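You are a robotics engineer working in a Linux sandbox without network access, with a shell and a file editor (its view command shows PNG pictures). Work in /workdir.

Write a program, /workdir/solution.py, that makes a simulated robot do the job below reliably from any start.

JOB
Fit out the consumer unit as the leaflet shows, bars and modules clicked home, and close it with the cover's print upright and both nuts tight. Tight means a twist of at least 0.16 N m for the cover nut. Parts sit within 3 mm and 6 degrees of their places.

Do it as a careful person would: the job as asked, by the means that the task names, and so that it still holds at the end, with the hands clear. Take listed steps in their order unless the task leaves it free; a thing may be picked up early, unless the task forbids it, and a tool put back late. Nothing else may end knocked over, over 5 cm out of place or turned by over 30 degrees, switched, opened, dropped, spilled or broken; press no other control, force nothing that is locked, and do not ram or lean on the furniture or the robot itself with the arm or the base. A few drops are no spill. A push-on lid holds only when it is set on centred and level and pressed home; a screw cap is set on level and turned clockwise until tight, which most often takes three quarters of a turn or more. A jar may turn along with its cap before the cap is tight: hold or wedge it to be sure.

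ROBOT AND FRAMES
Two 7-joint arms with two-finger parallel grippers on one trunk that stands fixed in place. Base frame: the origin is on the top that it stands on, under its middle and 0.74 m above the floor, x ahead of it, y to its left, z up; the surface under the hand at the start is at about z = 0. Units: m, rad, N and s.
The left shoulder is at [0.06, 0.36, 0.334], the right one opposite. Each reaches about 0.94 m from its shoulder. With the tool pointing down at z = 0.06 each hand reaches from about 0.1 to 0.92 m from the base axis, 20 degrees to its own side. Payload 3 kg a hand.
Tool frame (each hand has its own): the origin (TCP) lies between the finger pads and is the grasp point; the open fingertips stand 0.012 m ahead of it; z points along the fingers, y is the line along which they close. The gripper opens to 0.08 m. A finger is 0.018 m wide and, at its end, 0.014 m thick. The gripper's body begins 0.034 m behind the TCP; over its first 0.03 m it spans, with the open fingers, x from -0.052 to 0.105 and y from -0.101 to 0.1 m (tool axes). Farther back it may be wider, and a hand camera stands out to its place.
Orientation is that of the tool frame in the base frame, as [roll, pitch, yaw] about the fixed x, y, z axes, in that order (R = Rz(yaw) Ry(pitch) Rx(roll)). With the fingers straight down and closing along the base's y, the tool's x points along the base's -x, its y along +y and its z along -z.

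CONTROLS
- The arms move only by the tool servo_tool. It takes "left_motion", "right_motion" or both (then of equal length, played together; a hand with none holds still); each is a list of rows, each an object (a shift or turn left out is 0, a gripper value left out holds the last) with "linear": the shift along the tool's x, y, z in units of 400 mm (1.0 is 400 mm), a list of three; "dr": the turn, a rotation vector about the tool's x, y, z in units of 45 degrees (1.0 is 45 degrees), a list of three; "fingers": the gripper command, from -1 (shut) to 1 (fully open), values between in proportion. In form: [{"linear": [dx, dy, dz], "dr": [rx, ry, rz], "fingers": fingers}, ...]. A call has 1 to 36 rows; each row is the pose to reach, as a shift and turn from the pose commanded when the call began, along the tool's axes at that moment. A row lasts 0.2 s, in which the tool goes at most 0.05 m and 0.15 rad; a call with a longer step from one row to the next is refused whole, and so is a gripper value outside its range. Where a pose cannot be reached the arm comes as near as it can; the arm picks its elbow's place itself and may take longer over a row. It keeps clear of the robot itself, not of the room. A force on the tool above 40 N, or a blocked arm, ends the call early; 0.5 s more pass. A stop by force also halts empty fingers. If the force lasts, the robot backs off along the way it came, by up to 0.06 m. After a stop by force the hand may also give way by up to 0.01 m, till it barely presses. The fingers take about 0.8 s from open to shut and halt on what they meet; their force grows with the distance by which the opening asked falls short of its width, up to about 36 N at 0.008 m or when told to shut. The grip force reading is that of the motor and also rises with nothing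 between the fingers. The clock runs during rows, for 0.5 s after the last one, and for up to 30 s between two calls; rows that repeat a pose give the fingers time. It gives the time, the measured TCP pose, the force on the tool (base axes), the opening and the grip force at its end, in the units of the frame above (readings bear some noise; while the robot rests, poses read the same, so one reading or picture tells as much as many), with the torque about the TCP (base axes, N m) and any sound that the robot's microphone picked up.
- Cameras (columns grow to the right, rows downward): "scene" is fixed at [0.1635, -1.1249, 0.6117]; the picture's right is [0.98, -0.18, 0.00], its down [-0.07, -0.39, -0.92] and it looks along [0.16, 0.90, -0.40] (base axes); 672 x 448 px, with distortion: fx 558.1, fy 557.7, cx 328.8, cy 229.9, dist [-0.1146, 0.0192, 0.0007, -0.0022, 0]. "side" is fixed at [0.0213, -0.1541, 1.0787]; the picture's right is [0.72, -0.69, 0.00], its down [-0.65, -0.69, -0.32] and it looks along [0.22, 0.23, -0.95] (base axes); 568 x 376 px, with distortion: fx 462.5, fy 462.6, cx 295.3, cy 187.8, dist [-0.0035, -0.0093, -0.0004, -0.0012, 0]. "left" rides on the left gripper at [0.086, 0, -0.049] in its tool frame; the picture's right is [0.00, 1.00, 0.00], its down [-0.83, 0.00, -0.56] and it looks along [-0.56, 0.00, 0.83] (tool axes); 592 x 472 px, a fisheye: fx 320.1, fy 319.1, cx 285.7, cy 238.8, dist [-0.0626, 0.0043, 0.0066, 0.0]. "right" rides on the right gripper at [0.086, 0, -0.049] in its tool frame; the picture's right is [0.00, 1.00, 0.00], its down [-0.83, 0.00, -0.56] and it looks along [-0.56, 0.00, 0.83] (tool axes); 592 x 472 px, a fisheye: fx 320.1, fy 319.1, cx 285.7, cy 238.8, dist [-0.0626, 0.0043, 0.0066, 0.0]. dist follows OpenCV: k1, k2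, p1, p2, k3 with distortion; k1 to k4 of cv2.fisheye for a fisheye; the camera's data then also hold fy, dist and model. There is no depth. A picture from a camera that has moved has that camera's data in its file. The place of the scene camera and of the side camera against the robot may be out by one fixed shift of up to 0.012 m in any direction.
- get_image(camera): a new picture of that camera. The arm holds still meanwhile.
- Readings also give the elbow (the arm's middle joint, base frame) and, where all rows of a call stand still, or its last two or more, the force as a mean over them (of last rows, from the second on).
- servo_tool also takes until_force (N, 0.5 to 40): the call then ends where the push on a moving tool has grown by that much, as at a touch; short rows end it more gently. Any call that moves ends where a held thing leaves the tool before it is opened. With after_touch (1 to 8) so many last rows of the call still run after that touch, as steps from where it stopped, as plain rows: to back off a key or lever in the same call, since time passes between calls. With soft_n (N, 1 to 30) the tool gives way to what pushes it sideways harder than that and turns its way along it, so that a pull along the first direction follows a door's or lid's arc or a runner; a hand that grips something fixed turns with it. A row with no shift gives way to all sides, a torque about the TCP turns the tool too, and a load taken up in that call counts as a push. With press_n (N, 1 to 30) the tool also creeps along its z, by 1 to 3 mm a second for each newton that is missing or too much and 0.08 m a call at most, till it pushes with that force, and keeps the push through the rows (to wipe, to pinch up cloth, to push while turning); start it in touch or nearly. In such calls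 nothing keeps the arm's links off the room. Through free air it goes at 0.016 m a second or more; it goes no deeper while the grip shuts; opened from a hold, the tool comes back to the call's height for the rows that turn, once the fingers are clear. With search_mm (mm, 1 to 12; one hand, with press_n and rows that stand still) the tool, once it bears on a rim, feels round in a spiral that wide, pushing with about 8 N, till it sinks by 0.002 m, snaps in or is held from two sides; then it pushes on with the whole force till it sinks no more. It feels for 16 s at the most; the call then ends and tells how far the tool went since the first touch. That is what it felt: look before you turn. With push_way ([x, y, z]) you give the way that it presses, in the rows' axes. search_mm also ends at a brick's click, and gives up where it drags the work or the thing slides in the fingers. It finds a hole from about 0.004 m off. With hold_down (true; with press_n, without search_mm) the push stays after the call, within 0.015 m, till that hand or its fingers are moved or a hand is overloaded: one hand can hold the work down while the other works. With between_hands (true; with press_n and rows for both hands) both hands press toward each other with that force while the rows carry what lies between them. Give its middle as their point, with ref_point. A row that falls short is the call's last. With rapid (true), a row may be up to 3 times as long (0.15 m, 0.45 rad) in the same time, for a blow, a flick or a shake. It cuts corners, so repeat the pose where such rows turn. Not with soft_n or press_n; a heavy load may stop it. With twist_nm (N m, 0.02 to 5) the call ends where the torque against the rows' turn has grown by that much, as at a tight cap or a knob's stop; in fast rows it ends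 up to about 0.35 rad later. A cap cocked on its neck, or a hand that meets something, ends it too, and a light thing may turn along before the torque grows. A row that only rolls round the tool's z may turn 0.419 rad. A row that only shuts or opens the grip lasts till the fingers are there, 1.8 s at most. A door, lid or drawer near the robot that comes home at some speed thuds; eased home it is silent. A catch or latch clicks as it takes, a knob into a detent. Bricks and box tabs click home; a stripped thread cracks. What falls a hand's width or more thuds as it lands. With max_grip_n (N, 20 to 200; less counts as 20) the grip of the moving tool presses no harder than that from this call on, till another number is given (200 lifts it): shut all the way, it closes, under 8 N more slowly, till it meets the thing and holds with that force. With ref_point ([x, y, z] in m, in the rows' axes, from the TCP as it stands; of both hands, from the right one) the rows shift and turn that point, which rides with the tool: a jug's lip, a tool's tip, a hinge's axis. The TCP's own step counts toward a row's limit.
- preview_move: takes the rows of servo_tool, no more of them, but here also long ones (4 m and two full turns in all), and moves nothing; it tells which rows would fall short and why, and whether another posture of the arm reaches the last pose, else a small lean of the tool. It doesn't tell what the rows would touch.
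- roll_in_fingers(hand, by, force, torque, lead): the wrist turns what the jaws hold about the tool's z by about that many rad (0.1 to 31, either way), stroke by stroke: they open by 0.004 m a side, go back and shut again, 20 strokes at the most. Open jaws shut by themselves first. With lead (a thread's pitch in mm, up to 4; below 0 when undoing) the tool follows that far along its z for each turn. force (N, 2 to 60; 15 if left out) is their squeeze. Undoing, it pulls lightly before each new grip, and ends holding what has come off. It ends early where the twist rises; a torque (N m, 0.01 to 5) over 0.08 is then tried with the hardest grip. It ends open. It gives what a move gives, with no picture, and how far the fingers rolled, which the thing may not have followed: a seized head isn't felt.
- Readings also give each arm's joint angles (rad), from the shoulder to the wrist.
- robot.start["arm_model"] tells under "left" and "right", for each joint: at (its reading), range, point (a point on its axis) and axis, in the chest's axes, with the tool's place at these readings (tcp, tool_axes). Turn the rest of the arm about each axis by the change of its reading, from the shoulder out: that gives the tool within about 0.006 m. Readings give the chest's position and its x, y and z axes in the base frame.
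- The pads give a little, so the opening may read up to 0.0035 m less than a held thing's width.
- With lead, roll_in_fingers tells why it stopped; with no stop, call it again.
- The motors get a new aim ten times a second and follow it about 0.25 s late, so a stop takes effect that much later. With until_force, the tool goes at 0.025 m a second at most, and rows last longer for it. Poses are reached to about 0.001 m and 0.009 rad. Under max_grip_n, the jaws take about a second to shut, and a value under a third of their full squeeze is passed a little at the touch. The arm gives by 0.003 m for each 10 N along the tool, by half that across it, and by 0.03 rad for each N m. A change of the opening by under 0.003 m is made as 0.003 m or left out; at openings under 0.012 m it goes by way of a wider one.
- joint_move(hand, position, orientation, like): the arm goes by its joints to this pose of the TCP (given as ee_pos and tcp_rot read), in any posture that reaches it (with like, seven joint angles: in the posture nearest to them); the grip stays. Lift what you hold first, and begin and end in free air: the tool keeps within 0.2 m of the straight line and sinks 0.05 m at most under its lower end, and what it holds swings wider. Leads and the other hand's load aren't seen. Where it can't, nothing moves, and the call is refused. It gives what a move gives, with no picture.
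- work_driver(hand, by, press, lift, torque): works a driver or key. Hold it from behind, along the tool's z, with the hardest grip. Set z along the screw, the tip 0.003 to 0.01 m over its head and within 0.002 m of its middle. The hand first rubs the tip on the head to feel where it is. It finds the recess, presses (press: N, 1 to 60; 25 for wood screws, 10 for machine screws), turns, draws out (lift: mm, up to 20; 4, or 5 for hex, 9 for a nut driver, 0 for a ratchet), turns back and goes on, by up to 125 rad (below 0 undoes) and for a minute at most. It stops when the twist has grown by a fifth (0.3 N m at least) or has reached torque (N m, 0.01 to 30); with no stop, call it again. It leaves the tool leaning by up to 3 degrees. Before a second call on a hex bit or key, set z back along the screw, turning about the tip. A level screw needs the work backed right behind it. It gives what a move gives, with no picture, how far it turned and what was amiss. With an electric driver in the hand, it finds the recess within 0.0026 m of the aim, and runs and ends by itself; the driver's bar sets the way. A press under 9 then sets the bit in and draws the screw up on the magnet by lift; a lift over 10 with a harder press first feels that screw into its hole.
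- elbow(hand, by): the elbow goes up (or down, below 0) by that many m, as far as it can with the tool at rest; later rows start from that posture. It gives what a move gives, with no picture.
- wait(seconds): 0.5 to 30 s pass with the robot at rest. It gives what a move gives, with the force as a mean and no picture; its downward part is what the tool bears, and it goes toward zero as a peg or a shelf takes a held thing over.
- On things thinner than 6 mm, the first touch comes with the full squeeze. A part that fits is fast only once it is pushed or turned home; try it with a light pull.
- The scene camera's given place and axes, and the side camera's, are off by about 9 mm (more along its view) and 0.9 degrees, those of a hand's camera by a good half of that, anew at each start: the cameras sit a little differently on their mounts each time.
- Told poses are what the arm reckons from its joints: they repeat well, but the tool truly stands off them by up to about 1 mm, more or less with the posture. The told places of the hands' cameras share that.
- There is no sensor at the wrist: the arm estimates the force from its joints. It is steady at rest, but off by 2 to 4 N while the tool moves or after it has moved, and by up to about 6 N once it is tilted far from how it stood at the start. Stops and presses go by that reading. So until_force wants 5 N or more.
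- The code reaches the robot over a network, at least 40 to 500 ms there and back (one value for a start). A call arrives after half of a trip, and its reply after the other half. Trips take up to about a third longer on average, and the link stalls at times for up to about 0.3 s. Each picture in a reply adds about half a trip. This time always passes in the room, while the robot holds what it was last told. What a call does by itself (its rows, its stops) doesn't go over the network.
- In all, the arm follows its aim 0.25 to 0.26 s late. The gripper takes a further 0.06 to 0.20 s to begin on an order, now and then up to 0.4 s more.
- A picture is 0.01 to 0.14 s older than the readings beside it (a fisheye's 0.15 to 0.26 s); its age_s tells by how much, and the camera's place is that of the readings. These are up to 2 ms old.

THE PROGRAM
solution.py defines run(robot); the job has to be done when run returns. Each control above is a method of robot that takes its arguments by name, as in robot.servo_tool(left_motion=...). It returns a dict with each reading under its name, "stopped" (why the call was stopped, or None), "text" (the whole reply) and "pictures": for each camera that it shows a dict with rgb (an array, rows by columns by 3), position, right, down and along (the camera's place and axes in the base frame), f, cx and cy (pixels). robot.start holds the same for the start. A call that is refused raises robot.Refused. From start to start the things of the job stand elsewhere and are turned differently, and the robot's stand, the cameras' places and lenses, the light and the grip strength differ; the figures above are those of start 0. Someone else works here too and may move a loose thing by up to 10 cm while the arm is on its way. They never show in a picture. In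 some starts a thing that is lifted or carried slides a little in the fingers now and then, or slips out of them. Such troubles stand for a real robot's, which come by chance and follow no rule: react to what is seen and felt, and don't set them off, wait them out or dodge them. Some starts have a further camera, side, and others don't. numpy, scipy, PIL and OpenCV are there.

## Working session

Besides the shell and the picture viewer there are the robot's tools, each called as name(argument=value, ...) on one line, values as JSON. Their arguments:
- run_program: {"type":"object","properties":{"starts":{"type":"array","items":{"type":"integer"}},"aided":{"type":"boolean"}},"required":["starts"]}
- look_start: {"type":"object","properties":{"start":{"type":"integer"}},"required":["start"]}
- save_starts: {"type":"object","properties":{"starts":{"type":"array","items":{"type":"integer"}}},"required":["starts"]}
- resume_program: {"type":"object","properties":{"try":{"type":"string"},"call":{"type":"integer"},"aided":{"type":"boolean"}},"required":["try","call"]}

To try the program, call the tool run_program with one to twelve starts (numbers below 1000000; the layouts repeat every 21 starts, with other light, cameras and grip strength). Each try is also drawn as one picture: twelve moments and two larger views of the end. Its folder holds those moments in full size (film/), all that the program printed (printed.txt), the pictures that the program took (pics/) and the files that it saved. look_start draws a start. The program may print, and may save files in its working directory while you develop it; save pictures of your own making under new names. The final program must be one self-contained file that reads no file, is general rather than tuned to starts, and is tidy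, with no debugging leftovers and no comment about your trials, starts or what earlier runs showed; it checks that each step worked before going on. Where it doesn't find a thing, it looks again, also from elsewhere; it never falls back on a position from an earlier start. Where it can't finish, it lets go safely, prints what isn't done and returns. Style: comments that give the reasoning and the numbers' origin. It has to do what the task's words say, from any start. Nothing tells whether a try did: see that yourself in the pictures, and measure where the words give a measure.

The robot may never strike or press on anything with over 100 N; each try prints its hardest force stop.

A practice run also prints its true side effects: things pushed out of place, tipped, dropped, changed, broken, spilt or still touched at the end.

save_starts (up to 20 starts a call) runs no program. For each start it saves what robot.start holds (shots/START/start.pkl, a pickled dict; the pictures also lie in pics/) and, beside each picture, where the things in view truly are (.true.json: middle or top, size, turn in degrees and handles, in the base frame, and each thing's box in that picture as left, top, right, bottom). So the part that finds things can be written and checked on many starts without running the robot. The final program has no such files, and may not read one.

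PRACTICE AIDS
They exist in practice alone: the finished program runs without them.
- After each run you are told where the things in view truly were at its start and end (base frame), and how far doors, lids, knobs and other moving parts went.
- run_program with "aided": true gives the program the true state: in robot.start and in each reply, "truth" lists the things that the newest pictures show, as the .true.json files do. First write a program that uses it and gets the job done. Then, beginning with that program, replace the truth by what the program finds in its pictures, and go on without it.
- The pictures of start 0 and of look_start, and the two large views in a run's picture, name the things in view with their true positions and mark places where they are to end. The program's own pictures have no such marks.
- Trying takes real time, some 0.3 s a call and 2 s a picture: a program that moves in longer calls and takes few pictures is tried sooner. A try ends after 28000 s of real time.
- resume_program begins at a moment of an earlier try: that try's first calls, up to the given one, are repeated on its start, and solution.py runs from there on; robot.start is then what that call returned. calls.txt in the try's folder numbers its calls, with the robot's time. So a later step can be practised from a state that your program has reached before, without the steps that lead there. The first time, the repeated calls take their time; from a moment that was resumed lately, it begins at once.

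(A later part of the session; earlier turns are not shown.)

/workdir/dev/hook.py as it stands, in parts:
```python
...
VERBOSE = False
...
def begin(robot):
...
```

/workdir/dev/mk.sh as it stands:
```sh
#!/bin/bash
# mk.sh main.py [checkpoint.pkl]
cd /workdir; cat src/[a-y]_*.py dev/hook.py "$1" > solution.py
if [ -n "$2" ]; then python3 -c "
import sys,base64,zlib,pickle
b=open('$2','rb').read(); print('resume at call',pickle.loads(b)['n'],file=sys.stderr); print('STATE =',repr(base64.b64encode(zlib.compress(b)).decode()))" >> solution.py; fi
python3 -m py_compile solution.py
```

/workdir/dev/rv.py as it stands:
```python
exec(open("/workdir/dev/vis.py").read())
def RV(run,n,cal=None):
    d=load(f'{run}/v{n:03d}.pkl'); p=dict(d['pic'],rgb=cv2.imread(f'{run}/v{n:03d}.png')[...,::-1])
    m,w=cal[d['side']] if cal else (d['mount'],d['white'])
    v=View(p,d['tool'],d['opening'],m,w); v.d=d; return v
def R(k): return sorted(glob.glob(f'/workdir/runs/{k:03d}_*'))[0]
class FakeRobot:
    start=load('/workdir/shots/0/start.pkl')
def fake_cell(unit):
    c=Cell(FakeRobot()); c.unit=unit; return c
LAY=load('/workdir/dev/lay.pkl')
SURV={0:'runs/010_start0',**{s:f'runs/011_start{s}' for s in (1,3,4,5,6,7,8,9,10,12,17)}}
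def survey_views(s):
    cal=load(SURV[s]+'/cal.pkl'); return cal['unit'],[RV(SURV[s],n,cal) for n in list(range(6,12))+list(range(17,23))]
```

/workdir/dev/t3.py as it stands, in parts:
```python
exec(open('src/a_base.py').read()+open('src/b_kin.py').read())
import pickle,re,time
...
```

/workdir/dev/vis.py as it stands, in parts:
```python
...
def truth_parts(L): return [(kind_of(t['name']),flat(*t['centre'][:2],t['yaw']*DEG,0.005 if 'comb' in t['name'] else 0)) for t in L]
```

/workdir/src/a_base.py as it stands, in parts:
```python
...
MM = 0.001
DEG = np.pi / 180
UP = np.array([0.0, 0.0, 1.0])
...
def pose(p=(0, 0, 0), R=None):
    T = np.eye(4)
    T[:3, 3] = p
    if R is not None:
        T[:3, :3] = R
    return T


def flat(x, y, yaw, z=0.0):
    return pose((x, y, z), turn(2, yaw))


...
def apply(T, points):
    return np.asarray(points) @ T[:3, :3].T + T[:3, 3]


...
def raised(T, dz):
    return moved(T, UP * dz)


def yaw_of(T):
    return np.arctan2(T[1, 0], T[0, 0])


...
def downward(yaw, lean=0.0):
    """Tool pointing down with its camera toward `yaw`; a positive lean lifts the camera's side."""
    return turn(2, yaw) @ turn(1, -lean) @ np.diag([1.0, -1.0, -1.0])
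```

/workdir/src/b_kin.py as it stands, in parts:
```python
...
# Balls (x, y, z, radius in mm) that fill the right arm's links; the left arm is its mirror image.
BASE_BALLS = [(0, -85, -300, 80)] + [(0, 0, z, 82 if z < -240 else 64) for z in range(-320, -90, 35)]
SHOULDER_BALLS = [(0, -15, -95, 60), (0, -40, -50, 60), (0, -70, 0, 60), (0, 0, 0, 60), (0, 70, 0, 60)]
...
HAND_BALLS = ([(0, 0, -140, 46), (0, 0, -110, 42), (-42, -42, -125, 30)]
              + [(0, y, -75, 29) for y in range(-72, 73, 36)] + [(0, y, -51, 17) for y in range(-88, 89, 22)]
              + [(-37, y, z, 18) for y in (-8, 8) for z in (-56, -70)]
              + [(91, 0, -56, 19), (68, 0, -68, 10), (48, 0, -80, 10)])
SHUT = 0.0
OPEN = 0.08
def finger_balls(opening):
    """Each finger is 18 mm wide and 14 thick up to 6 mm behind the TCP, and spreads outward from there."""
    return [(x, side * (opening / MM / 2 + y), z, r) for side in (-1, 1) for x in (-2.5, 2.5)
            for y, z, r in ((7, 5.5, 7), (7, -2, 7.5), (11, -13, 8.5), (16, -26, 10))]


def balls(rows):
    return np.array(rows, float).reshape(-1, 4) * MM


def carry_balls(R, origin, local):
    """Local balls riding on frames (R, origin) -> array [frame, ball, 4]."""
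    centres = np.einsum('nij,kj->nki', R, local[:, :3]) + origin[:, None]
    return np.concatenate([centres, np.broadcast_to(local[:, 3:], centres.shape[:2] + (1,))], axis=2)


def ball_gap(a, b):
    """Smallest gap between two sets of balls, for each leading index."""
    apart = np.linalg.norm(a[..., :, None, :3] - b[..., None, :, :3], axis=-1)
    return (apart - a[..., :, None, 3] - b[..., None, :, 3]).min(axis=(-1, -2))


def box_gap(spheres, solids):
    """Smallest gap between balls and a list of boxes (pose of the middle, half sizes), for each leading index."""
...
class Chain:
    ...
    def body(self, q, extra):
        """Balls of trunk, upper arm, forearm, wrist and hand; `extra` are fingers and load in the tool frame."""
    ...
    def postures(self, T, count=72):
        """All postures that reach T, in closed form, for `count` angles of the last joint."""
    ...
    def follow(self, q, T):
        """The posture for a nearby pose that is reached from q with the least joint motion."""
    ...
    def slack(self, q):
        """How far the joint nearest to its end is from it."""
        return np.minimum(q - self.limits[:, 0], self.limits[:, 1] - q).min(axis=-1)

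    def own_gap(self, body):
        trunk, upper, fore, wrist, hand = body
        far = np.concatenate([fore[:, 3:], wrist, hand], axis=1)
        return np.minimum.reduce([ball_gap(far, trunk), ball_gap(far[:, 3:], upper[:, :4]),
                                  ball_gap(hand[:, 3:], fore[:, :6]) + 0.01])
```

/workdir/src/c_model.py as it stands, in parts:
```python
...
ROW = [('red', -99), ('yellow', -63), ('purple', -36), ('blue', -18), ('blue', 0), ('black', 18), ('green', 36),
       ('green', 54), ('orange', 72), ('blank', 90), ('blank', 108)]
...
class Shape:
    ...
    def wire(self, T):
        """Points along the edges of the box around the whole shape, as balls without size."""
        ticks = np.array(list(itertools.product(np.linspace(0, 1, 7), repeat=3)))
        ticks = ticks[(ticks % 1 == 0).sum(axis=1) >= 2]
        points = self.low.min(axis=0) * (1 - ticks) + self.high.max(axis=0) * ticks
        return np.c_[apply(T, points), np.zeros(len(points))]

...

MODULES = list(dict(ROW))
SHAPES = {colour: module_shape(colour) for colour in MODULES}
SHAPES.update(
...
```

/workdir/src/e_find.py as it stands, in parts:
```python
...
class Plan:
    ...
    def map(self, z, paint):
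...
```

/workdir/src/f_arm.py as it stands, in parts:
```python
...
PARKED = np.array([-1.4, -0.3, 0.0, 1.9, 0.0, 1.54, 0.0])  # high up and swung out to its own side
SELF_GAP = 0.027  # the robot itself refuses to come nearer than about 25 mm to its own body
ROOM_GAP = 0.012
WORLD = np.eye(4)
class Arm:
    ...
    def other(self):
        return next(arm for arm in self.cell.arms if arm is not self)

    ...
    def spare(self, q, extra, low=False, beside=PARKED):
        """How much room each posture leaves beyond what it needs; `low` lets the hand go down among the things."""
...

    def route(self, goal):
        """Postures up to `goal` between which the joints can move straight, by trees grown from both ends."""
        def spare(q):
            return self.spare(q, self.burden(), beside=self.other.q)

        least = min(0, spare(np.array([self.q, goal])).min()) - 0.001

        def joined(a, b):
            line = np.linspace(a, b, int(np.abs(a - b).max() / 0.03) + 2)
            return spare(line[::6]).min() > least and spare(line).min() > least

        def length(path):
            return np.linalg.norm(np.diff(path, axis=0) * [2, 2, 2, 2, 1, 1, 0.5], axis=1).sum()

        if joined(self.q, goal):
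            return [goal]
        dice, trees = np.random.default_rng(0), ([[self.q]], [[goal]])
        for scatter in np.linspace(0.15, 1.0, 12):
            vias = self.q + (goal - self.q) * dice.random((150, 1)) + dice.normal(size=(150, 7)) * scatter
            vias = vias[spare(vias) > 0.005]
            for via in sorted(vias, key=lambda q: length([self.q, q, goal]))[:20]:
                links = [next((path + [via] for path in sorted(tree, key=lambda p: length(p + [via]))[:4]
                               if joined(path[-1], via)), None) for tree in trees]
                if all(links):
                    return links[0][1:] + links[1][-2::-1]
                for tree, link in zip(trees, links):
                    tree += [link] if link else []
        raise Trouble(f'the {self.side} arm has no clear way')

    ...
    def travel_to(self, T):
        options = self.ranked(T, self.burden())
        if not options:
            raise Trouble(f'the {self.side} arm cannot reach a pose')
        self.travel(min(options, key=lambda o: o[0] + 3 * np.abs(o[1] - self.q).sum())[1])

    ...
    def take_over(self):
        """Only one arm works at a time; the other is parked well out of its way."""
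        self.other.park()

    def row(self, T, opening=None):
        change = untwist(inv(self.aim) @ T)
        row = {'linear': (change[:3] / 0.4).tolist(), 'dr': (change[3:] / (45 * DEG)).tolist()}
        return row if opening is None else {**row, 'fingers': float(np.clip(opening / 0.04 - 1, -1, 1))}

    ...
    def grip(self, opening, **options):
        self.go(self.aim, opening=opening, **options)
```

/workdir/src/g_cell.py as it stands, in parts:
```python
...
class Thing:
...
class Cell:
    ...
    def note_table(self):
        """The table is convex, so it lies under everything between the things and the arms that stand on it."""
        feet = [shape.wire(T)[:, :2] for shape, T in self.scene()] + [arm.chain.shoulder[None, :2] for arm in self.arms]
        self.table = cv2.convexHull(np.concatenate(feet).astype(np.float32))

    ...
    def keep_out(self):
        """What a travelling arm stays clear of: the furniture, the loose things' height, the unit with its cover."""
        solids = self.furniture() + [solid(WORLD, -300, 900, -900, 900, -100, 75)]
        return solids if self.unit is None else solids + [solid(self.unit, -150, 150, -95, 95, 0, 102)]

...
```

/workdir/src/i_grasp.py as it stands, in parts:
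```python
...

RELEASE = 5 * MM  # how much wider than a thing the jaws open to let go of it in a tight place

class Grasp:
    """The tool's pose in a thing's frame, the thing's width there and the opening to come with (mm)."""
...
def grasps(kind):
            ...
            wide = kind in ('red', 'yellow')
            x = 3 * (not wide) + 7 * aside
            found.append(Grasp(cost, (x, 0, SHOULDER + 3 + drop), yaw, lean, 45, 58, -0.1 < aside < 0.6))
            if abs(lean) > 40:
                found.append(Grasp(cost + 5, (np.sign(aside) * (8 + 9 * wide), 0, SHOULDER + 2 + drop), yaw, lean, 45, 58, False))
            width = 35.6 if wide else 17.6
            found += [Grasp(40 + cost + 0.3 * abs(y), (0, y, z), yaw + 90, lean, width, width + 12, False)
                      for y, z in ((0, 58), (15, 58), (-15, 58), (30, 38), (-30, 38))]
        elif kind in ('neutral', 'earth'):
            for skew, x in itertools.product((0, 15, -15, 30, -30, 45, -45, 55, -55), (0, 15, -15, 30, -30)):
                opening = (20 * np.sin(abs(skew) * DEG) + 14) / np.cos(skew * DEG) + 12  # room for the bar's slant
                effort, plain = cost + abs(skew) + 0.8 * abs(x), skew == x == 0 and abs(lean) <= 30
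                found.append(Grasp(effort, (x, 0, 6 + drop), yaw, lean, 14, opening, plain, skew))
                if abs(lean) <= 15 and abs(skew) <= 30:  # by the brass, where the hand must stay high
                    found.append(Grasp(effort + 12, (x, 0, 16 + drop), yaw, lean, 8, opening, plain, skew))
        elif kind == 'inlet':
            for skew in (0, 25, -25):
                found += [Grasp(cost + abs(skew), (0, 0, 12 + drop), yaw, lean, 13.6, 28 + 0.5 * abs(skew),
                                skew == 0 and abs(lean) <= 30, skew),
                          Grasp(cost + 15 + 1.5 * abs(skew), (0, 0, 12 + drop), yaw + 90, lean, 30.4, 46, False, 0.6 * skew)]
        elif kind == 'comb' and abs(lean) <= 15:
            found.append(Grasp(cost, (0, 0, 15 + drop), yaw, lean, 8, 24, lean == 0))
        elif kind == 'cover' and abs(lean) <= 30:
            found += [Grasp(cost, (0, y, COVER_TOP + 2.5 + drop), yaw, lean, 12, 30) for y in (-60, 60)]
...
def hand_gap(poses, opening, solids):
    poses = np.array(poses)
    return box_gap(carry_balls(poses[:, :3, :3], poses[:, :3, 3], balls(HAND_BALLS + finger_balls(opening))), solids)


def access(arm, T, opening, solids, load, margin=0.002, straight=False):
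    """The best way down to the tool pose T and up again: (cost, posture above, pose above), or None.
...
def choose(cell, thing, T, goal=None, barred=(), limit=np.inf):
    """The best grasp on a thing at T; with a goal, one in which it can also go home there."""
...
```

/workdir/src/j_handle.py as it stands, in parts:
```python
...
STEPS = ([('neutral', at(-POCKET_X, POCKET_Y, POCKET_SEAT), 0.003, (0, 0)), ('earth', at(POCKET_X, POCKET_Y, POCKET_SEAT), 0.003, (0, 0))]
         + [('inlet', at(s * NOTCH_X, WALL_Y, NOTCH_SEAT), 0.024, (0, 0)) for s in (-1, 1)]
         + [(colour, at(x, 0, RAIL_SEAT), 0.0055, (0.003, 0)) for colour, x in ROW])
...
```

View /workdir/view/a.png

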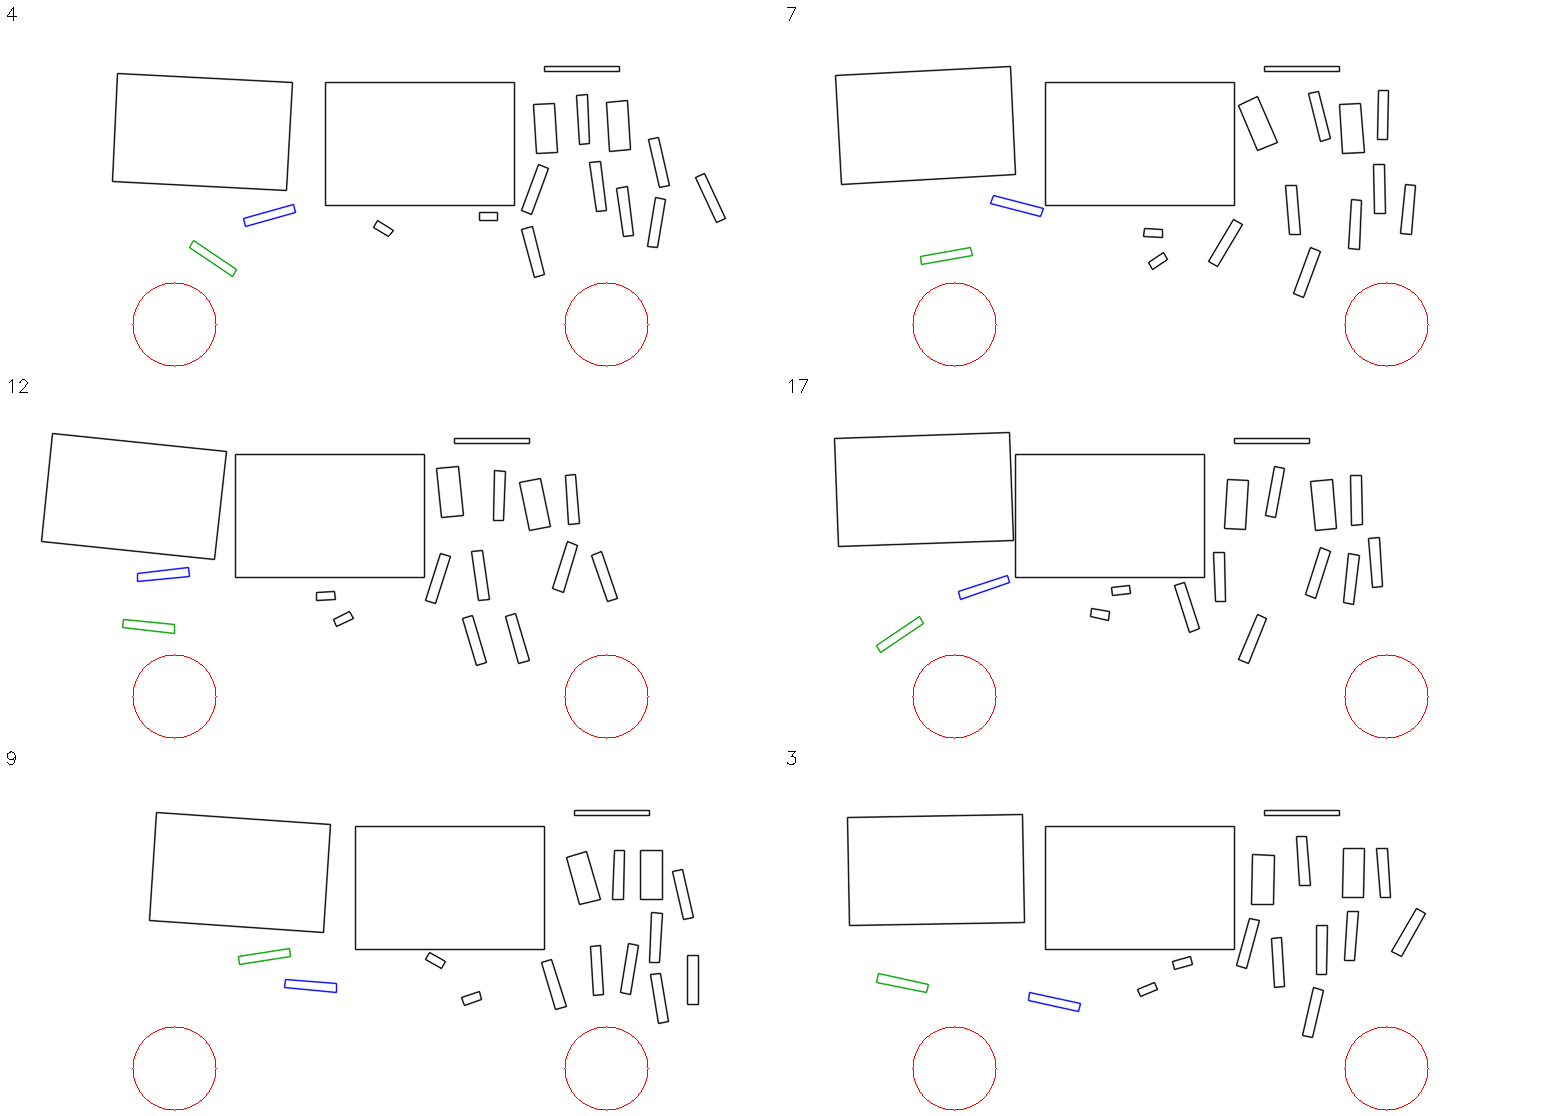

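```bash
cd /workdir && python3 - <<'E'
s=open('src/b_kin.py').read()
s=s.replace("BASE_BALLS = [(0, -85, -300, 80)] + [","BASE_BALLS = [(-50, y, -300, 75) for y in (-25, 25)] + [")
open('src/b_kin.py','w').write(s)
s=open('src/c_model.py').read()
s=s.replace("MODULES = list(dict(ROW))\n","MODULES, BARS = list(dict(ROW)), ['neutral', 'earth']\n")
open('src/c_model.py','w').write(s)
s=open('src/i_grasp.py').read()
a=s.index("        elif kind in ('neutral', 'earth'):"); b=s.index("        elif kind == 'inlet':")
s=s[:a]+"""        elif kind in BARS and abs(lean) <= 30:
            # Low on the plastic, or by the brass where the hand must stay high. Off the middle a bar would droop.
            found += [Grasp(cost, (0, 0, 4.5 + drop), yaw, lean, 14, 28), Grasp(cost + 20, (0, 0, 15.5 + drop), yaw, lean, 8, 22)]
"""+s[b:]
s+='''

def arcs(T):
    """Ways for a bar to glide along its own length while it turns, as lists of poses."""
    for length, bend in itertools.product(np.arange(-0.18, 0.19, 0.04), np.arange(-75, 76, 15) * DEG):
        count = int(abs(length) / 0.01 + abs(bend) / 0.15) + 1
        half = flat(0, 0, bend / count / 2)
        yield list(itertools.accumulate([half @ pose((length / count, 0, 0)) @ half] * count, np.matmul, initial=T))


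def glide_plan(cell, bar, goal, barred):
    """A bar that lies across the way to an arm's base leaves no room for the hand's long side. Two fingertips
    on its top can steer it elsewhere; only along its length, or it would topple.

    Returns (key, arm, the tool's pose on the bar, way down, the bar's poses), or None.
    """
    solids, outline = cell.solids(without=bar), bar.shape.wire(WORLD)[::3]
    bases = np.array([arm.chain.shoulder[:2] for arm in cell.arms])
    ends = []
    for path in arcs(bar.T):
        poses = np.array(path)
        points = carry_balls(poses[:, :3, :3], poses[:, :3, 3], outline)
        room = np.minimum(box_gap(points, solids[1:]), np.linalg.norm(points[..., None, :2] - bases, axis=-1).min(axis=(1, 2)) - 0.075)
        inside = [cv2.pointPolygonTest(cell.table, tuple(map(float, T[:2, 3])), True) for T in (path[0], path[-1])]
        if room.min() > min(room[0] - 0.001, 0.008) and inside[1] > min(inside[0], 0.02):
            # The hand's long side lies across the bar, 100 mm to either side.
            sides = apply(path[-1], [(0, -0.1, 0), (0, 0.1, 0), (0, 0, 0)])[:, None, :2]
            ends.append((min(np.linalg.norm(sides - bases, axis=-1).min(), 0.17) + 0.5 * min(room[-1], 0.03) - 0.0005 * len(path), path))
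    ends.sort(key=lambda end: -end[0])
    for target in (goal, None):
        for _, path in ends[:25]:
            if target is not None and not choose(cell, bar, path[-1], target, limit=65):
                continue
            for lean, yaw, arm in itertools.product((30, -30, 45, -45, 15, -15, 60), (90, -90), cell.arms):
                # The fingertips' lower edge is 9 mm off the tool's axis and 12 mm ahead of the TCP.
                G = pose((0, 0, 0.022), downward(yaw * DEG, lean * DEG)) @ pose((0.009 * np.sign(lean), 0, -0.012))
                key, tools = (arm.side, lean, yaw), [T @ G for T in path]
                if key in barred or hand_gap(tools, SPAN, solids).min() < 0.004:
                    continue
                way = access(arm, tools[0], SPAN, solids, np.zeros((1, 4)))
                if way and all(arm.clear_along(way[1], [way[2]] + tools + [raised(tools[-1], 0.05)], SPAN)):
                    return key, arm, G, way, path
    return None
'''
s=s.replace("RELEASE = 5 * MM","SPAN = 0.035  # the opening with which two fingertips press on something long\nRELEASE = 5 * MM")
open('src/i_grasp.py','w').write(s)
s=open('src/f_arm.py').read()
s=s.replace('''    def route(self, goal):''','''    def clear_along(self, q, poses, opening):
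        """For each of some low poses in turn, whether the arm gets there from q with room to spare."""
        for T in poses:
            q = self.chain.follow(self.chain.follow(q, T), T)
            yield self.spare(q[None], balls(finger_balls(opening)), low=True)[0] > 0

    def route(self, goal):''')
open('src/f_arm.py','w').write(s)
E
cat > dev/t25.py <<'E'
exec(open("dev/rv.py").read())
for s in map(int,sys.argv[1:]):
    L=LAY[s]; uy=[t for t in L if 'comb' in t['name']][0]['centre'][1]+0.27; U=flat(0.36,uy,-np.pi/2)
    c=fake_cell(U); c.things=[Thing(k,T) for k,T in truth_parts(L)]; c.note_table(); line=[]; t0=time.time()
    for k,p,*_ in STEPS[:2]:
        goal=U@p; t=[t for t in c.things if t.kind==k][0]
        for i in range(4):
            ch=choose(c,t,t.T,goal,limit=65)
            if ch: line.append(f'{k}:{ch.arm.side[0]}{ch.cost:.0f}/{ch.grasp.cost:.0f}'); break
            pl=glide_plan(c,t,goal,())
            if not pl: line.append(k+':NONE'); break
            t.T=pl[-1][-1]; line.append(f'[{pl[0]} n{len(pl[-1])} -> {t.T[:2,3].round(3)} {yaw_of(t.T)/DEG:.0f}]')
        t.T=goal; t.seated=True
    print(s,' '.join(line),round(time.time()-t0),'s',flush=True)
E
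(python3 dev/t25.py 0 1 2 3 4 5 6 7 8 9 > /tmp/a.txt 2>&1 & python3 dev/t25.py 10 11 12 13 14 15 16 17 18 19 > /tmp/b.txt 2>&1; wait); cat /tmp/a.txt /tmp/b.txt
```

```text
0 [('left', 45, -90) n17 -> [0.106 0.137] -107] neutral:r40/0 earth:l43/0 5 s
1 neutral:r38/9 [('right', -15, 90) n19 -> [0.197 0.202] -85] earth:r17/0 3 s
2 neutral:r35/0 [('right', -15, 90) n11 -> [0.223 0.248] -62] earth:r19/0 3 s
3 neutral:r18/0 earth:l53/9 2 s
4 neutral:r17/0 earth:NONE 30 s
5 neutral:r22/0 earth:r47/20 2 s
6 neutral:l59/9 earth:NONE 21 s
7 neutral:r22/0 earth:NONE 25 s
8 neutral:r19/0 earth:r64/9 2 s
9 neutral:r18/0 earth:l32/18 2 s
10 [('right', 30, -90) n9 -> [0.175 0.208] -77] neutral:r18/0 earth:NONE 21 s
11 neutral:r32/9 earth:NONE 29 s
12 neutral:NONE earth:NONE 35 s
13 neutral:r60/18 earth:l47/20 2 s
14 neutral:r41/9 [('right', 30, -90) n9 -> [0.136 0.165] -91] earth:r32/0 6 s
15 neutral:r34/0 earth:l63/18 2 s
16 neutral:r34/20 earth:NONE 26 s
17 neutral:r51/9 earth:NONE 17 s
18 neutral:r27/9 [('right', 30, -90) n11 -> [0.254 0.282] -45] earth:r21/0 5 s
19 neutral:r29/9 earth:NONE 23 s
```

```bash
cd /workdir && cat > dev/t26.py <<'E'
exec(open("dev/rv.py").read())
for s in map(int,sys.argv[1:]):
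    L=LAY[s]; uy=[t for t in L if 'comb' in t['name']][0]['centre'][1]+0.27; U=flat(0.36,uy,-np.pi/2)
    c=fake_cell(U); c.things=[Thing(k,T) for k,T in truth_parts(L) if k!='neutral']; c.note_table()
    bar=[t for t in c.things if t.kind=='earth'][0]; solids=c.solids(without=bar); out=[]
    for lean,yaw,arm in itertools.product((15,30,45,60,-15,-30,-45,-60),(90,-90),c.arms):
        G = pose((0, 0, 0.022), downward(yaw * DEG, lean * DEG)) @ pose((0.009 * np.sign(lean), 0, -0.012)); T=bar.T@G
        if -T[:2,2]@(T[:2,3]-(0.06,0.36))<0: continue
        hg=hand_gap([T],SPAN,solids)[0]; q=arm.chain.postures(T)
        if not len(q): out.append(f'{arm.side[0]}{lean}:noik'); continue
        f=balls(finger_balls(SPAN)); sp=arm.spare(q,f,True); i=sp.argmax(); body=arm.chain.body(q[i:i+1],f)
        nb=np.concatenate(arm.other.chain.body(np.array([PARKED]), balls(finger_balls(OPEN))), axis=1)
        terms=[arm.chain.own_gap(body)[0]-SELF_GAP,0.2*(arm.chain.slack(q[i])-0.04),ball_gap(np.concatenate(body[1:],axis=1),nb)[0]-SELF_GAP,box_gap(np.concatenate(body[1:4],axis=1),c.keep_out())[0]-ROOM_GAP]
        out.append(f'{arm.side[0]}{lean}:hg{hg*1e3:.0f},{"OSNK"[np.argmin(terms)]}{min(terms)*1e3:.0f}'+('+' if access(arm,T,SPAN,solids,np.zeros((1,4))) else ''))
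    print(s,' '.join(out))
E
python3 dev/t26.py 4 6 7 10 11 12 16 17 19
```

```text
4 l15:hg23,O-71 r15:hg23,N-71 l30:hg24,O-40 r30:hg24,N-40 l45:hg24,O-9 r45:hg24,N-9 l60:hg5,K-2 r60:hg5,K-2 l-15:hg23,O-26 r-15:hg23,N-26 l-30:hg10,O-5 r-30:hg10,N-5 l-45:hg-7,S7 r-45:hg-7,N9 l-60:hg-34,K-2 r-60:hg-34,K-2
6 l15:hg23,O-16 r15:noik l30:hg24,O-1 r30:noik l45:hg24,S17+ r45:noik l60:hg-6,K-2 r60:noik l-15:hg20,O-8 r-15:noik l-30:hg-1,O9 r-30:noik l-45:hg-7,S11 r-45:noik l-60:hg-34,K-2 r-60:noik
7 l15:hg23,O-82 r15:hg23,N-82 l30:hg24,O-51 r30:hg24,N-51 l45:hg24,O-21 r45:noik l60:hg-6,K-2 r60:noik l-15:hg23,O-39 r-15:hg23,N-39 l-30:hg6,O-18 r-30:hg6,N-27 l-45:hg-7,O-4 r-45:noik l-60:hg-34,K-2 r-60:noik
10 l15:hg8,O-0 r15:hg8,N-0 l30:hg-7,S23 r30:hg-7,N29 l45:hg-15,K39 r45:noik l60:hg-17,K-2 r60:noik l-15:hg10,S26 r-15:hg10,N10 l-30:hg-11,S10 r-30:hg-11,N34 l-45:hg-9,K39 r-45:noik l-60:hg-34,K-2 r-60:noik
11 l15:hg23,O-71 r15:hg23,N-71 l30:hg24,O-42 r30:noik l45:hg24,O-13 r45:noik l60:hg-5,K-2 r60:noik l-15:hg23,O-32 r-15:hg23,N-61 l-30:hg21,O-11 r-30:noik l-45:hg-7,O0 r-45:noik l-60:hg-34,K-2 r-60:noik
12 l15:hg23,O-59 r15:hg23,N-59 l30:hg24,O-36 r30:hg24,N-36 l45:hg24,O-10 r45:hg24,N-10 l60:hg-6,K-2 r60:noik l-15:hg19,O-30 r-15:hg19,N-38 l-30:hg-2,O-11 r-30:hg-2,N-22 l-45:hg-7,O-4 r-45:hg-7,N-4 l-60:hg-34,K-2 r-60:noik
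16 l15:hg23,O-25 r15:hg23,N-33 l30:hg24,O-9 r30:hg24,N-9 l45:hg24,S5+ r45:hg24,N6+ l60:hg7,K-2 r60:hg7,K-2 l-15:hg23,O-25 r-15:hg23,N-26 l-30:hg21,O-9 r-30:hg21,N-9 l-45:hg-7,S2 r-45:hg-7,N6 l-60:hg-34,K-2 r-60:hg-34,K-2
17 l15:hg23,O-62 r15:noik l30:hg24,O-31 r30:noik l45:hg24,O-0 r45:noik l60:hg-3,K-2 r60:noik l-15:hg23,O-17 r-15:noik l-30:hg21,S1 r-30:noik l-45:hg-7,S13 r-45:noik l-60:hg-34,K-2 r-60:noik
19 l15:hg23,O-28 r15:hg23,N-29 l30:hg19,O-5 r30:noik l45:hg1,O22 r45:noik l60:hg-17,K-2 r60:noik l-15:hg2,O5 r-15:hg2,N-29 l-30:hg-17,S-3 r-30:noik l-45:hg-11,S24 r-45:noik l-60:hg-34,K-2 r-60:noik
```

```bash
cd /workdir && cat > dev/m3.py <<'E'
def run(robot):
    global VERBOSE
    cell = begin(robot)
    base=np.array([0.06,0.36,0])
    for arm,az,cases in ((cell.left,10,((30,0),(45,0),(52,0),(58,0),(-20,0),(-30,0),(-40,0),(50,30),(50,-30),(-35,30),(0,0),(20,90),(45,60))),(cell.right,-40,((50,0),(-30,0)))):
      arm.take_over(); arm.grip(0)
      for lean,swing in cases:
        u=np.array([np.cos(az*DEG),np.sin(az*DEG),0]); R=downward((az+swing+(180 if lean>=0 else 0))*DEG,lean*DEG)
        P=lambda r,z: pose(base+r*u+UP*z,R)
        try: arm.travel_to(P(0.23,0.14))
        except Trouble as t: print(lean,swing,t); continue
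        rs=np.arange(0.22,0.085,-0.004)
        poses=[P(0.23,0.03)]+[P(r,0.03) for r in rs]
        txt=robot.preview_move(**{arm.side+'_motion':[arm.row(T) for T in poses]})['text']
        q=arm.q
        for z in np.linspace(0.14,0.03,8): q=arm.chain.follow(q,P(0.23,z))
        ok=list(arm.clear_along(q,poses[1:],0)); mine=rs[ok.index(False)] if False in ok else 0
        import re
        m=re.search(r'ows? (\d+)',txt)
        print(arm.side,lean,swing,'mine',round(mine,3),'sim',m and round(rs[int(m.group(1))-2],3),txt[:230].replace('\n',' '))
E
dev/mk.sh dev/m3.py runs/012_start0/ck_survey.pkl
```

```text
resume at call 72
```

resume_program(try="012_start0", call=72, aided=true)

```text
start 0: the program ran to its end; ended at 200 s after 38 calls; force stops 0; side effects: none; picture: runs/014_start0/film.png
truly, at the start (base frame, m): cable inlet middle [0.166, 0.137, 0.012], turned -92.0 degrees; cable inlet middle [0.208, 0.014, 0.012], turned -101.0 degrees; comb busbar middle [0.485, -0.17, 0.015], turned -90.0 degrees; consumer unit cover middle [0.396, 0.43, 0.028], turned -83.0 degrees; neutral bar middle [0.164, 0.264, 0.011], turned -122.0 degrees; earth bar middle [0.252, 0.406, 0.011], turned -110.0 degrees; red main switch middle [0.376, -0.231, 0.037], turned -92.0 degrees; yellow trip switch middle [0.394, -0.103, 0.037], turned -107.0 degrees; purple marked breaker middle [0.251, -0.254, 0.037], turned -94.0 degrees; blue marked breaker middle [0.224, -0.096, 0.037], turned -100.0 degrees; blue marked breaker middle [0.137, -0.246, 0.037], turned -113.0 degrees; black marked breaker middle [0.259, -0.199, 0.037], turned -97.0 degrees; green marked breaker middle [0.25, -0.321, 0.037], turned -65.0 degrees; green marked breaker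 middle [0.282, -0.149, 0.037], turned -80.0 degrees; stair timer module middle [0.393, -0.168, 0.035], turned -98.0 degrees; blank module middle [0.402, -0.306, 0.033], turned -99.0 degrees
truly, at the end (base frame, m): cable inlet middle [0.166, 0.137, 0.012], turned -92.0 degrees; cable inlet middle [0.208, 0.014, 0.012], turned -101.0 degrees; comb busbar middle [0.485, -0.17, 0.015], turned -90.0 degrees; consumer unit cover middle [0.396, 0.43, 0.028], turned -83.0 degrees; neutral bar middle [0.164, 0.264, 0.011], turned -122.0 degrees; earth bar middle [0.252, 0.406, 0.011], turned -110.0 degrees; red main switch middle [0.376, -0.231, 0.037], turned -92.0 degrees; yellow trip switch middle [0.394, -0.103, 0.037], turned -107.0 degrees; purple marked breaker middle [0.251, -0.254, 0.037], turned -94.0 degrees; blue marked breaker middle [0.224, -0.096, 0.037], turned -100.0 degrees; blue marked breaker middle [0.137, -0.246, 0.037], turned -113.0 degrees; black marked breaker middle [0.259, -0.199, 0.037], turned -97.0 degrees; green marked breaker middle [0.25, -0.321, 0.037], turned -65.0 degrees; green marked breaker middle [0.282, -0.149, 0.037], turned -80.0 degrees; stair timer module middle [0.393, -0.168, 0.035], turned -98.0 degrees; blank module middle [0.402, -0.306, 0.033], turned -99.0 degrees
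w 10: joint 4, 7 at its end (1 is at the shoulder); short by 0.006 m and 0.0 rad; no clear p
left -30 0 mine 0.18 sim 0.148 left hand would fall short: row 20, 21, 22, 23, 24, 25, 26, 27, 28, 29, 30, 31, 32, 33, 34, 35 (row 20: joint 4, 7 at its end (1 is at the shoulder); short by 0.006 m and 0.0 rad; no clear posture reaches the last pose from here)
left -40 0 mine 0.14 sim 0.108 left hand would fall short: row 30, 31, 32, 33, 34, 35 (row 30: joint 4, 7 at its end (1 is at the shoulder); short by 0.005 m and 0.0 rad; no clear posture reaches the last pose from here)
left 50 30 mine 0.128 sim 0.124 left hand would fall short: row 26, 27, 28, 29, 30, 31, 32, 33, 34, 35 (row 26: the arm would meet the robot's body; short by 0.003 m and 0.0 rad; no clear posture reaches the last pose from here)
left 50 -30 mine 0.128 sim 0.124 left hand would fall short: row 26, 27, 28, 29, 30, 31, 32, 33, 34, 35 (row 26: the arm would meet the robot's body; short by 0.003 m and 0.0 rad; no clear posture reaches the last pose from here)
left -35 30 mine 0.164 sim 0.12 left hand would fall short: row 27, 28, 29, 30, 31, 32, 33, 34, 35 (row 27: joint 4, 7 at its end (1 is at the shoulder); short by 0.004 m and 0.0 rad; no clear posture reaches the last pose from here)
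left 0 0 mine 0.22 sim 0.088 left hand would fall short: row 1, 2, 3, 4, 5, 6, 7, 8, 9, 10, 11, 12, 13, 14, 15, 16, 17, 18, 19, 20, 21, 22, 23, 24, 25, 26, 27, 28, 29, 30, 31, 32, 33, 34, 35 (row 1: joint 1 at its end (1 is at the shoulder); short by 0.005 m 
left 20 90 mine 0.212 sim 0.196 left hand would fall short: row 8, 9, 10, 11, 12, 13, 14, 15, 16, 17, 18, 19, 20, 21, 22, 23, 24, 25, 26, 27, 28, 29, 30, 31, 32, 33, 34, 35 (row 8: the arm would meet the robot's body; short by 0.005 m and 0.0 rad; no clear postu
left 45 60 mine 0.156 sim 0.144 left hand would fall short: row 21, 22, 23, 24, 25, 26, 27, 28, 29, 30, 31, 32, 33, 34, 35 (row 21: the arm would meet the robot's body; short by 0.003 m and 0.0 rad; no clear posture reaches the last pose from here)
right 50 0 mine 0.22 sim 0.124 right hand would fall short: row 26, 27, 28, 29, 30, 31, 32, 33, 34, 35 (row 26: the arm would meet the robot's body; short by 0.005 m and 0.0 rad; no clear posture reaches the last pose from here)
right -30 0 mine 0.128 sim 0.124 right hand would fall short: row 26, 27, 28, 29, 30, 31, 32, 33, 34, 35 (row 26: the arm would meet the robot's body; short by 0.004 m and 0.0 rad; no clear posture reaches the last pose from here)
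```

```bash
cd /workdir && sed -E 's/ (left|right) hand would fall short: row [0-9, ]*//; s/\(1 is at the shoulder\)//; s/; no clear.*//' runs/014_start0/printed.txt | head -6 | cut -c1-150
```

```text
left 30 0 mine 0.18 sim 0.156(row 18: the arm would meet the robot's body; short by 0.004 m and 0.0 rad
left 45 0 mine 0.14 sim 0.128(row 25: the arm would meet the robot's body; short by 0.006 m and 0.0 rad
left 52 0 mine 0.128 sim 0.116(row 28: the arm would meet the robot's body; short by 0.006 m and 0.0 rad
left 58 0 mine 0.22 sim 0.108(row 30: the arm would meet the robot's body; short by 0.005 m and 0.0 rad
left -20 0 mine 0.212 sim 0.188(row 10: joint 4, 7 at its end ; short by 0.006 m and 0.0 rad
left -30 0 mine 0.18 sim 0.148(row 20: joint 4, 7 at its end ; short by 0.006 m and 0.0 rad
```

```bash
cd /workdir && python3 - <<'E'
s=open('src/b_kin.py').read()
s=s.replace("82 if z < -240 else 64","82 if z < -280 else 65")
open('src/b_kin.py','w').write(s)
s=open('src/i_grasp.py').read()
a=s.index("def arcs(T):")
s=s[:a]+'''def arcs(T, ahead):
    """Ways for a bar to glide along its own length (`ahead` is 1 or -1) while it turns, as lists of poses."""
    for length, bend in itertools.product(np.arange(0.03, 0.2, 0.03), np.arange(-75, 76, 15) * DEG):
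        count = int(length / 0.01)
        half = flat(0, 0, bend / count / 2)
        if abs(bend) < length / 0.07:  # in a tighter curve the end would be dragged sideways
            yield list(itertools.accumulate([half @ pose((ahead * 0.01, 0, 0)) @ half] * count, np.matmul, initial=T))


def fingerholds(cell, bar, ahead, solids):
    """Ways to set the shut fingertips on a bar's front end, best first: (cost, arm, tool pose on the bar, way down)."""
    found = []
    for yaw, lean in itertools.product(range(0, 360, 15), (55, 50, 45, 35, 20, -20, -30, -40)):
        # The fingertips' lower edge is 9 mm off the tool's axis and 12 mm ahead of the TCP.
        G = pose((ahead * 0.03, 0, 0.022), downward(yaw * DEG, lean * DEG)) @ pose((0.009 * np.sign(lean), 0, -0.012))
        hand = apply(bar.T @ G, balls(HAND_BALLS)[:, :3])
        if min(np.linalg.norm(hand[:, :2] - arm.chain.shoulder[:2], axis=1).min() for arm in cell.arms) < 0.105:
            continue
        for arm in cell.arms:
            way = access(arm, bar.T @ G, SHUT, solids, np.zeros((1, 4)), 0.004)
            if way:
                found.append((way[0] + 0.3 * abs(lean) + 0.3 * abs(yaw % 180 - 90), arm, G, way))
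    return sorted(found, key=lambda hold: hold[0])


def glide_plans(cell, bar, goal):
    """A bar that lies across the way to an arm's base leaves no room for the hand's long side. Fingertips on its
    top can tow it elsewhere; only along its length, or it would topple.

    Yields (arm, the tool's pose on the bar, way down, the bar's poses), the most promising first.
    """
    solids, outline = cell.solids(without=bar), bar.shape.wire(WORLD)[::3]
    bases = np.array([arm.chain.shoulder[:2] for arm in cell.arms])
    ends = []
    for ahead in (-1, 1):
        holds = fingerholds(cell, bar, ahead, solids)
        for path in arcs(bar.T, ahead):
            poses = np.array(path)
            points = carry_balls(poses[:, :3, :3], poses[:, :3, 3], outline)
            room = np.minimum(box_gap(points, solids[1:]), np.linalg.norm(points[..., None, :2] - bases, axis=-1).min(axis=(1, 2)) - 0.075)
            inside = [cv2.pointPolygonTest(cell.table, tuple(map(float, T[:2, 3])), True) for T in (path[0], path[-1])]
            if room.min() > min(room[0] - 0.001, 0.008) and inside[1] > min(inside[0], 0.02):
                sides = apply(path[-1], [(0, -0.1, 0), (0, 0.1, 0), (0, 0, 0)])[:, None, :2]  # the hand will reach so far
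                merit = min(np.linalg.norm(sides - bases, axis=-1).min(), 0.15) + 0.5 * min(room[-1], 0.03) - 0.0005 * len(path)
                ends.append((merit, path, holds))
    for target in (goal, None):
        for _, path, holds in sorted(ends, key=lambda end: -end[0]):
            tows = (hold for hold in holds if hand_gap(path @ hold[2], SHUT, solids).min() > 0.004
                    and all(hold[1].clear_along(hold[3][1], [hold[3][2], *(path @ hold[2])], SHUT)))
            tow = next(tows, None)
            if tow and (target is None or choose(cell, bar, path[-1], target, limit=65)):
                yield tow[1:] + (path,)
'''
s=s.replace("SPAN = 0.035  # the opening with which two fingertips press on something long\n","")
open('src/i_grasp.py','w').write(s)
s=open('dev/t25.py').read()
s=s.replace("pl=glide_plan(c,t,goal,())","pl=next(glide_plans(c,t,goal),None)").replace("[{pl[0]} n","[{pl[0].side} x{pl[1][0,3]*1e3:.0f} yaw{yaw_of(pl[1])/DEG:.0f} lean{np.arcsin(pl[1][2,0])/DEG:.0f} n")
open('dev/t25.py','w').write(s)
E
(python3 dev/t25.py 0 1 2 3 4 5 6 7 8 9 > /tmp/a.txt 2>&1 & python3 dev/t25.py 10 11 12 13 14 15 16 17 18 19 > /tmp/b.txt 2>&1; wait); cat /tmp/a.txt /tmp/b.txt
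```

```text
0 [right x-30 yaw-45 lean35 n10 -> [0.235 0.315] -167] neutral:l34/0 earth:l41/0 9 s
1 neutral:r34/9 [right x30 yaw-60 lean35 n13 -> [0.2   0.221] -85] earth:r18/0 6 s
2 neutral:r35/0 [right x30 yaw-90 lean35 n7 -> [0.223 0.248] -62] earth:r19/0 6 s
3 neutral:r17/0 earth:l51/9 3 s
4 neutral:r17/0 [left x30 yaw-90 lean55 n10 -> [0.152 0.209] -79] earth:r25/0 6 s
5 neutral:r22/0 earth:r44/20 2 s
6 neutral:l59/9 [left x29 yaw-75 lean50 n13 -> [0.211 0.325] -56] earth:r55/18 8 s
7 neutral:r22/0 [left x30 yaw-90 lean55 n10 -> [0.189 0.284] -80] [right x30 yaw-90 lean35 n4 -> [0.198 0.256] -65] earth:r47/9 14 s
8 neutral:r19/0 earth:r61/9 2 s
9 neutral:r18/0 earth:l32/18 3 s
10 [right x30 yaw-75 lean35 n10 -> [0.13  0.151] -122] neutral:r30/9 [right x29 yaw-105 lean20 n16 -> [0.243 0.222] -97] earth:r17/0 17 s
11 neutral:r31/9 [left x30 yaw-90 lean45 n10 -> [0.239 0.326] -32] earth:l42/0 5 s
12 [left x-30 yaw-45 lean35 n10 -> [0.264 0.468] -99] neutral:l49/20 [left x-30 yaw-90 lean45 n7 -> [0.204 0.453] -141] earth:l57/18 12 s
13 neutral:r60/18 earth:l47/20 2 s
14 neutral:r41/9 [right x30 yaw-90 lean20 n4 -> [0.141 0.194] -91] earth:r25/0 10 s
15 neutral:r35/0 earth:l63/18 2 s
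16 neutral:r34/20 [left x-31 yaw-75 lean45 n10 -> [0.265 0.459] -178] earth:l28/0 7 s
17 neutral:l48/0 [left x29 yaw-75 lean50 n7 -> [0.212 0.418] -11] earth:l64/18 7 s
18 neutral:r27/9 [right x30 yaw-90 lean35 n7 -> [0.247 0.278] -60] earth:r20/0 10 s
19 neutral:r29/9 [right x30 yaw-120 lean35 n7 -> [0.254 0.315] -46] earth:r61/29 6 s
```

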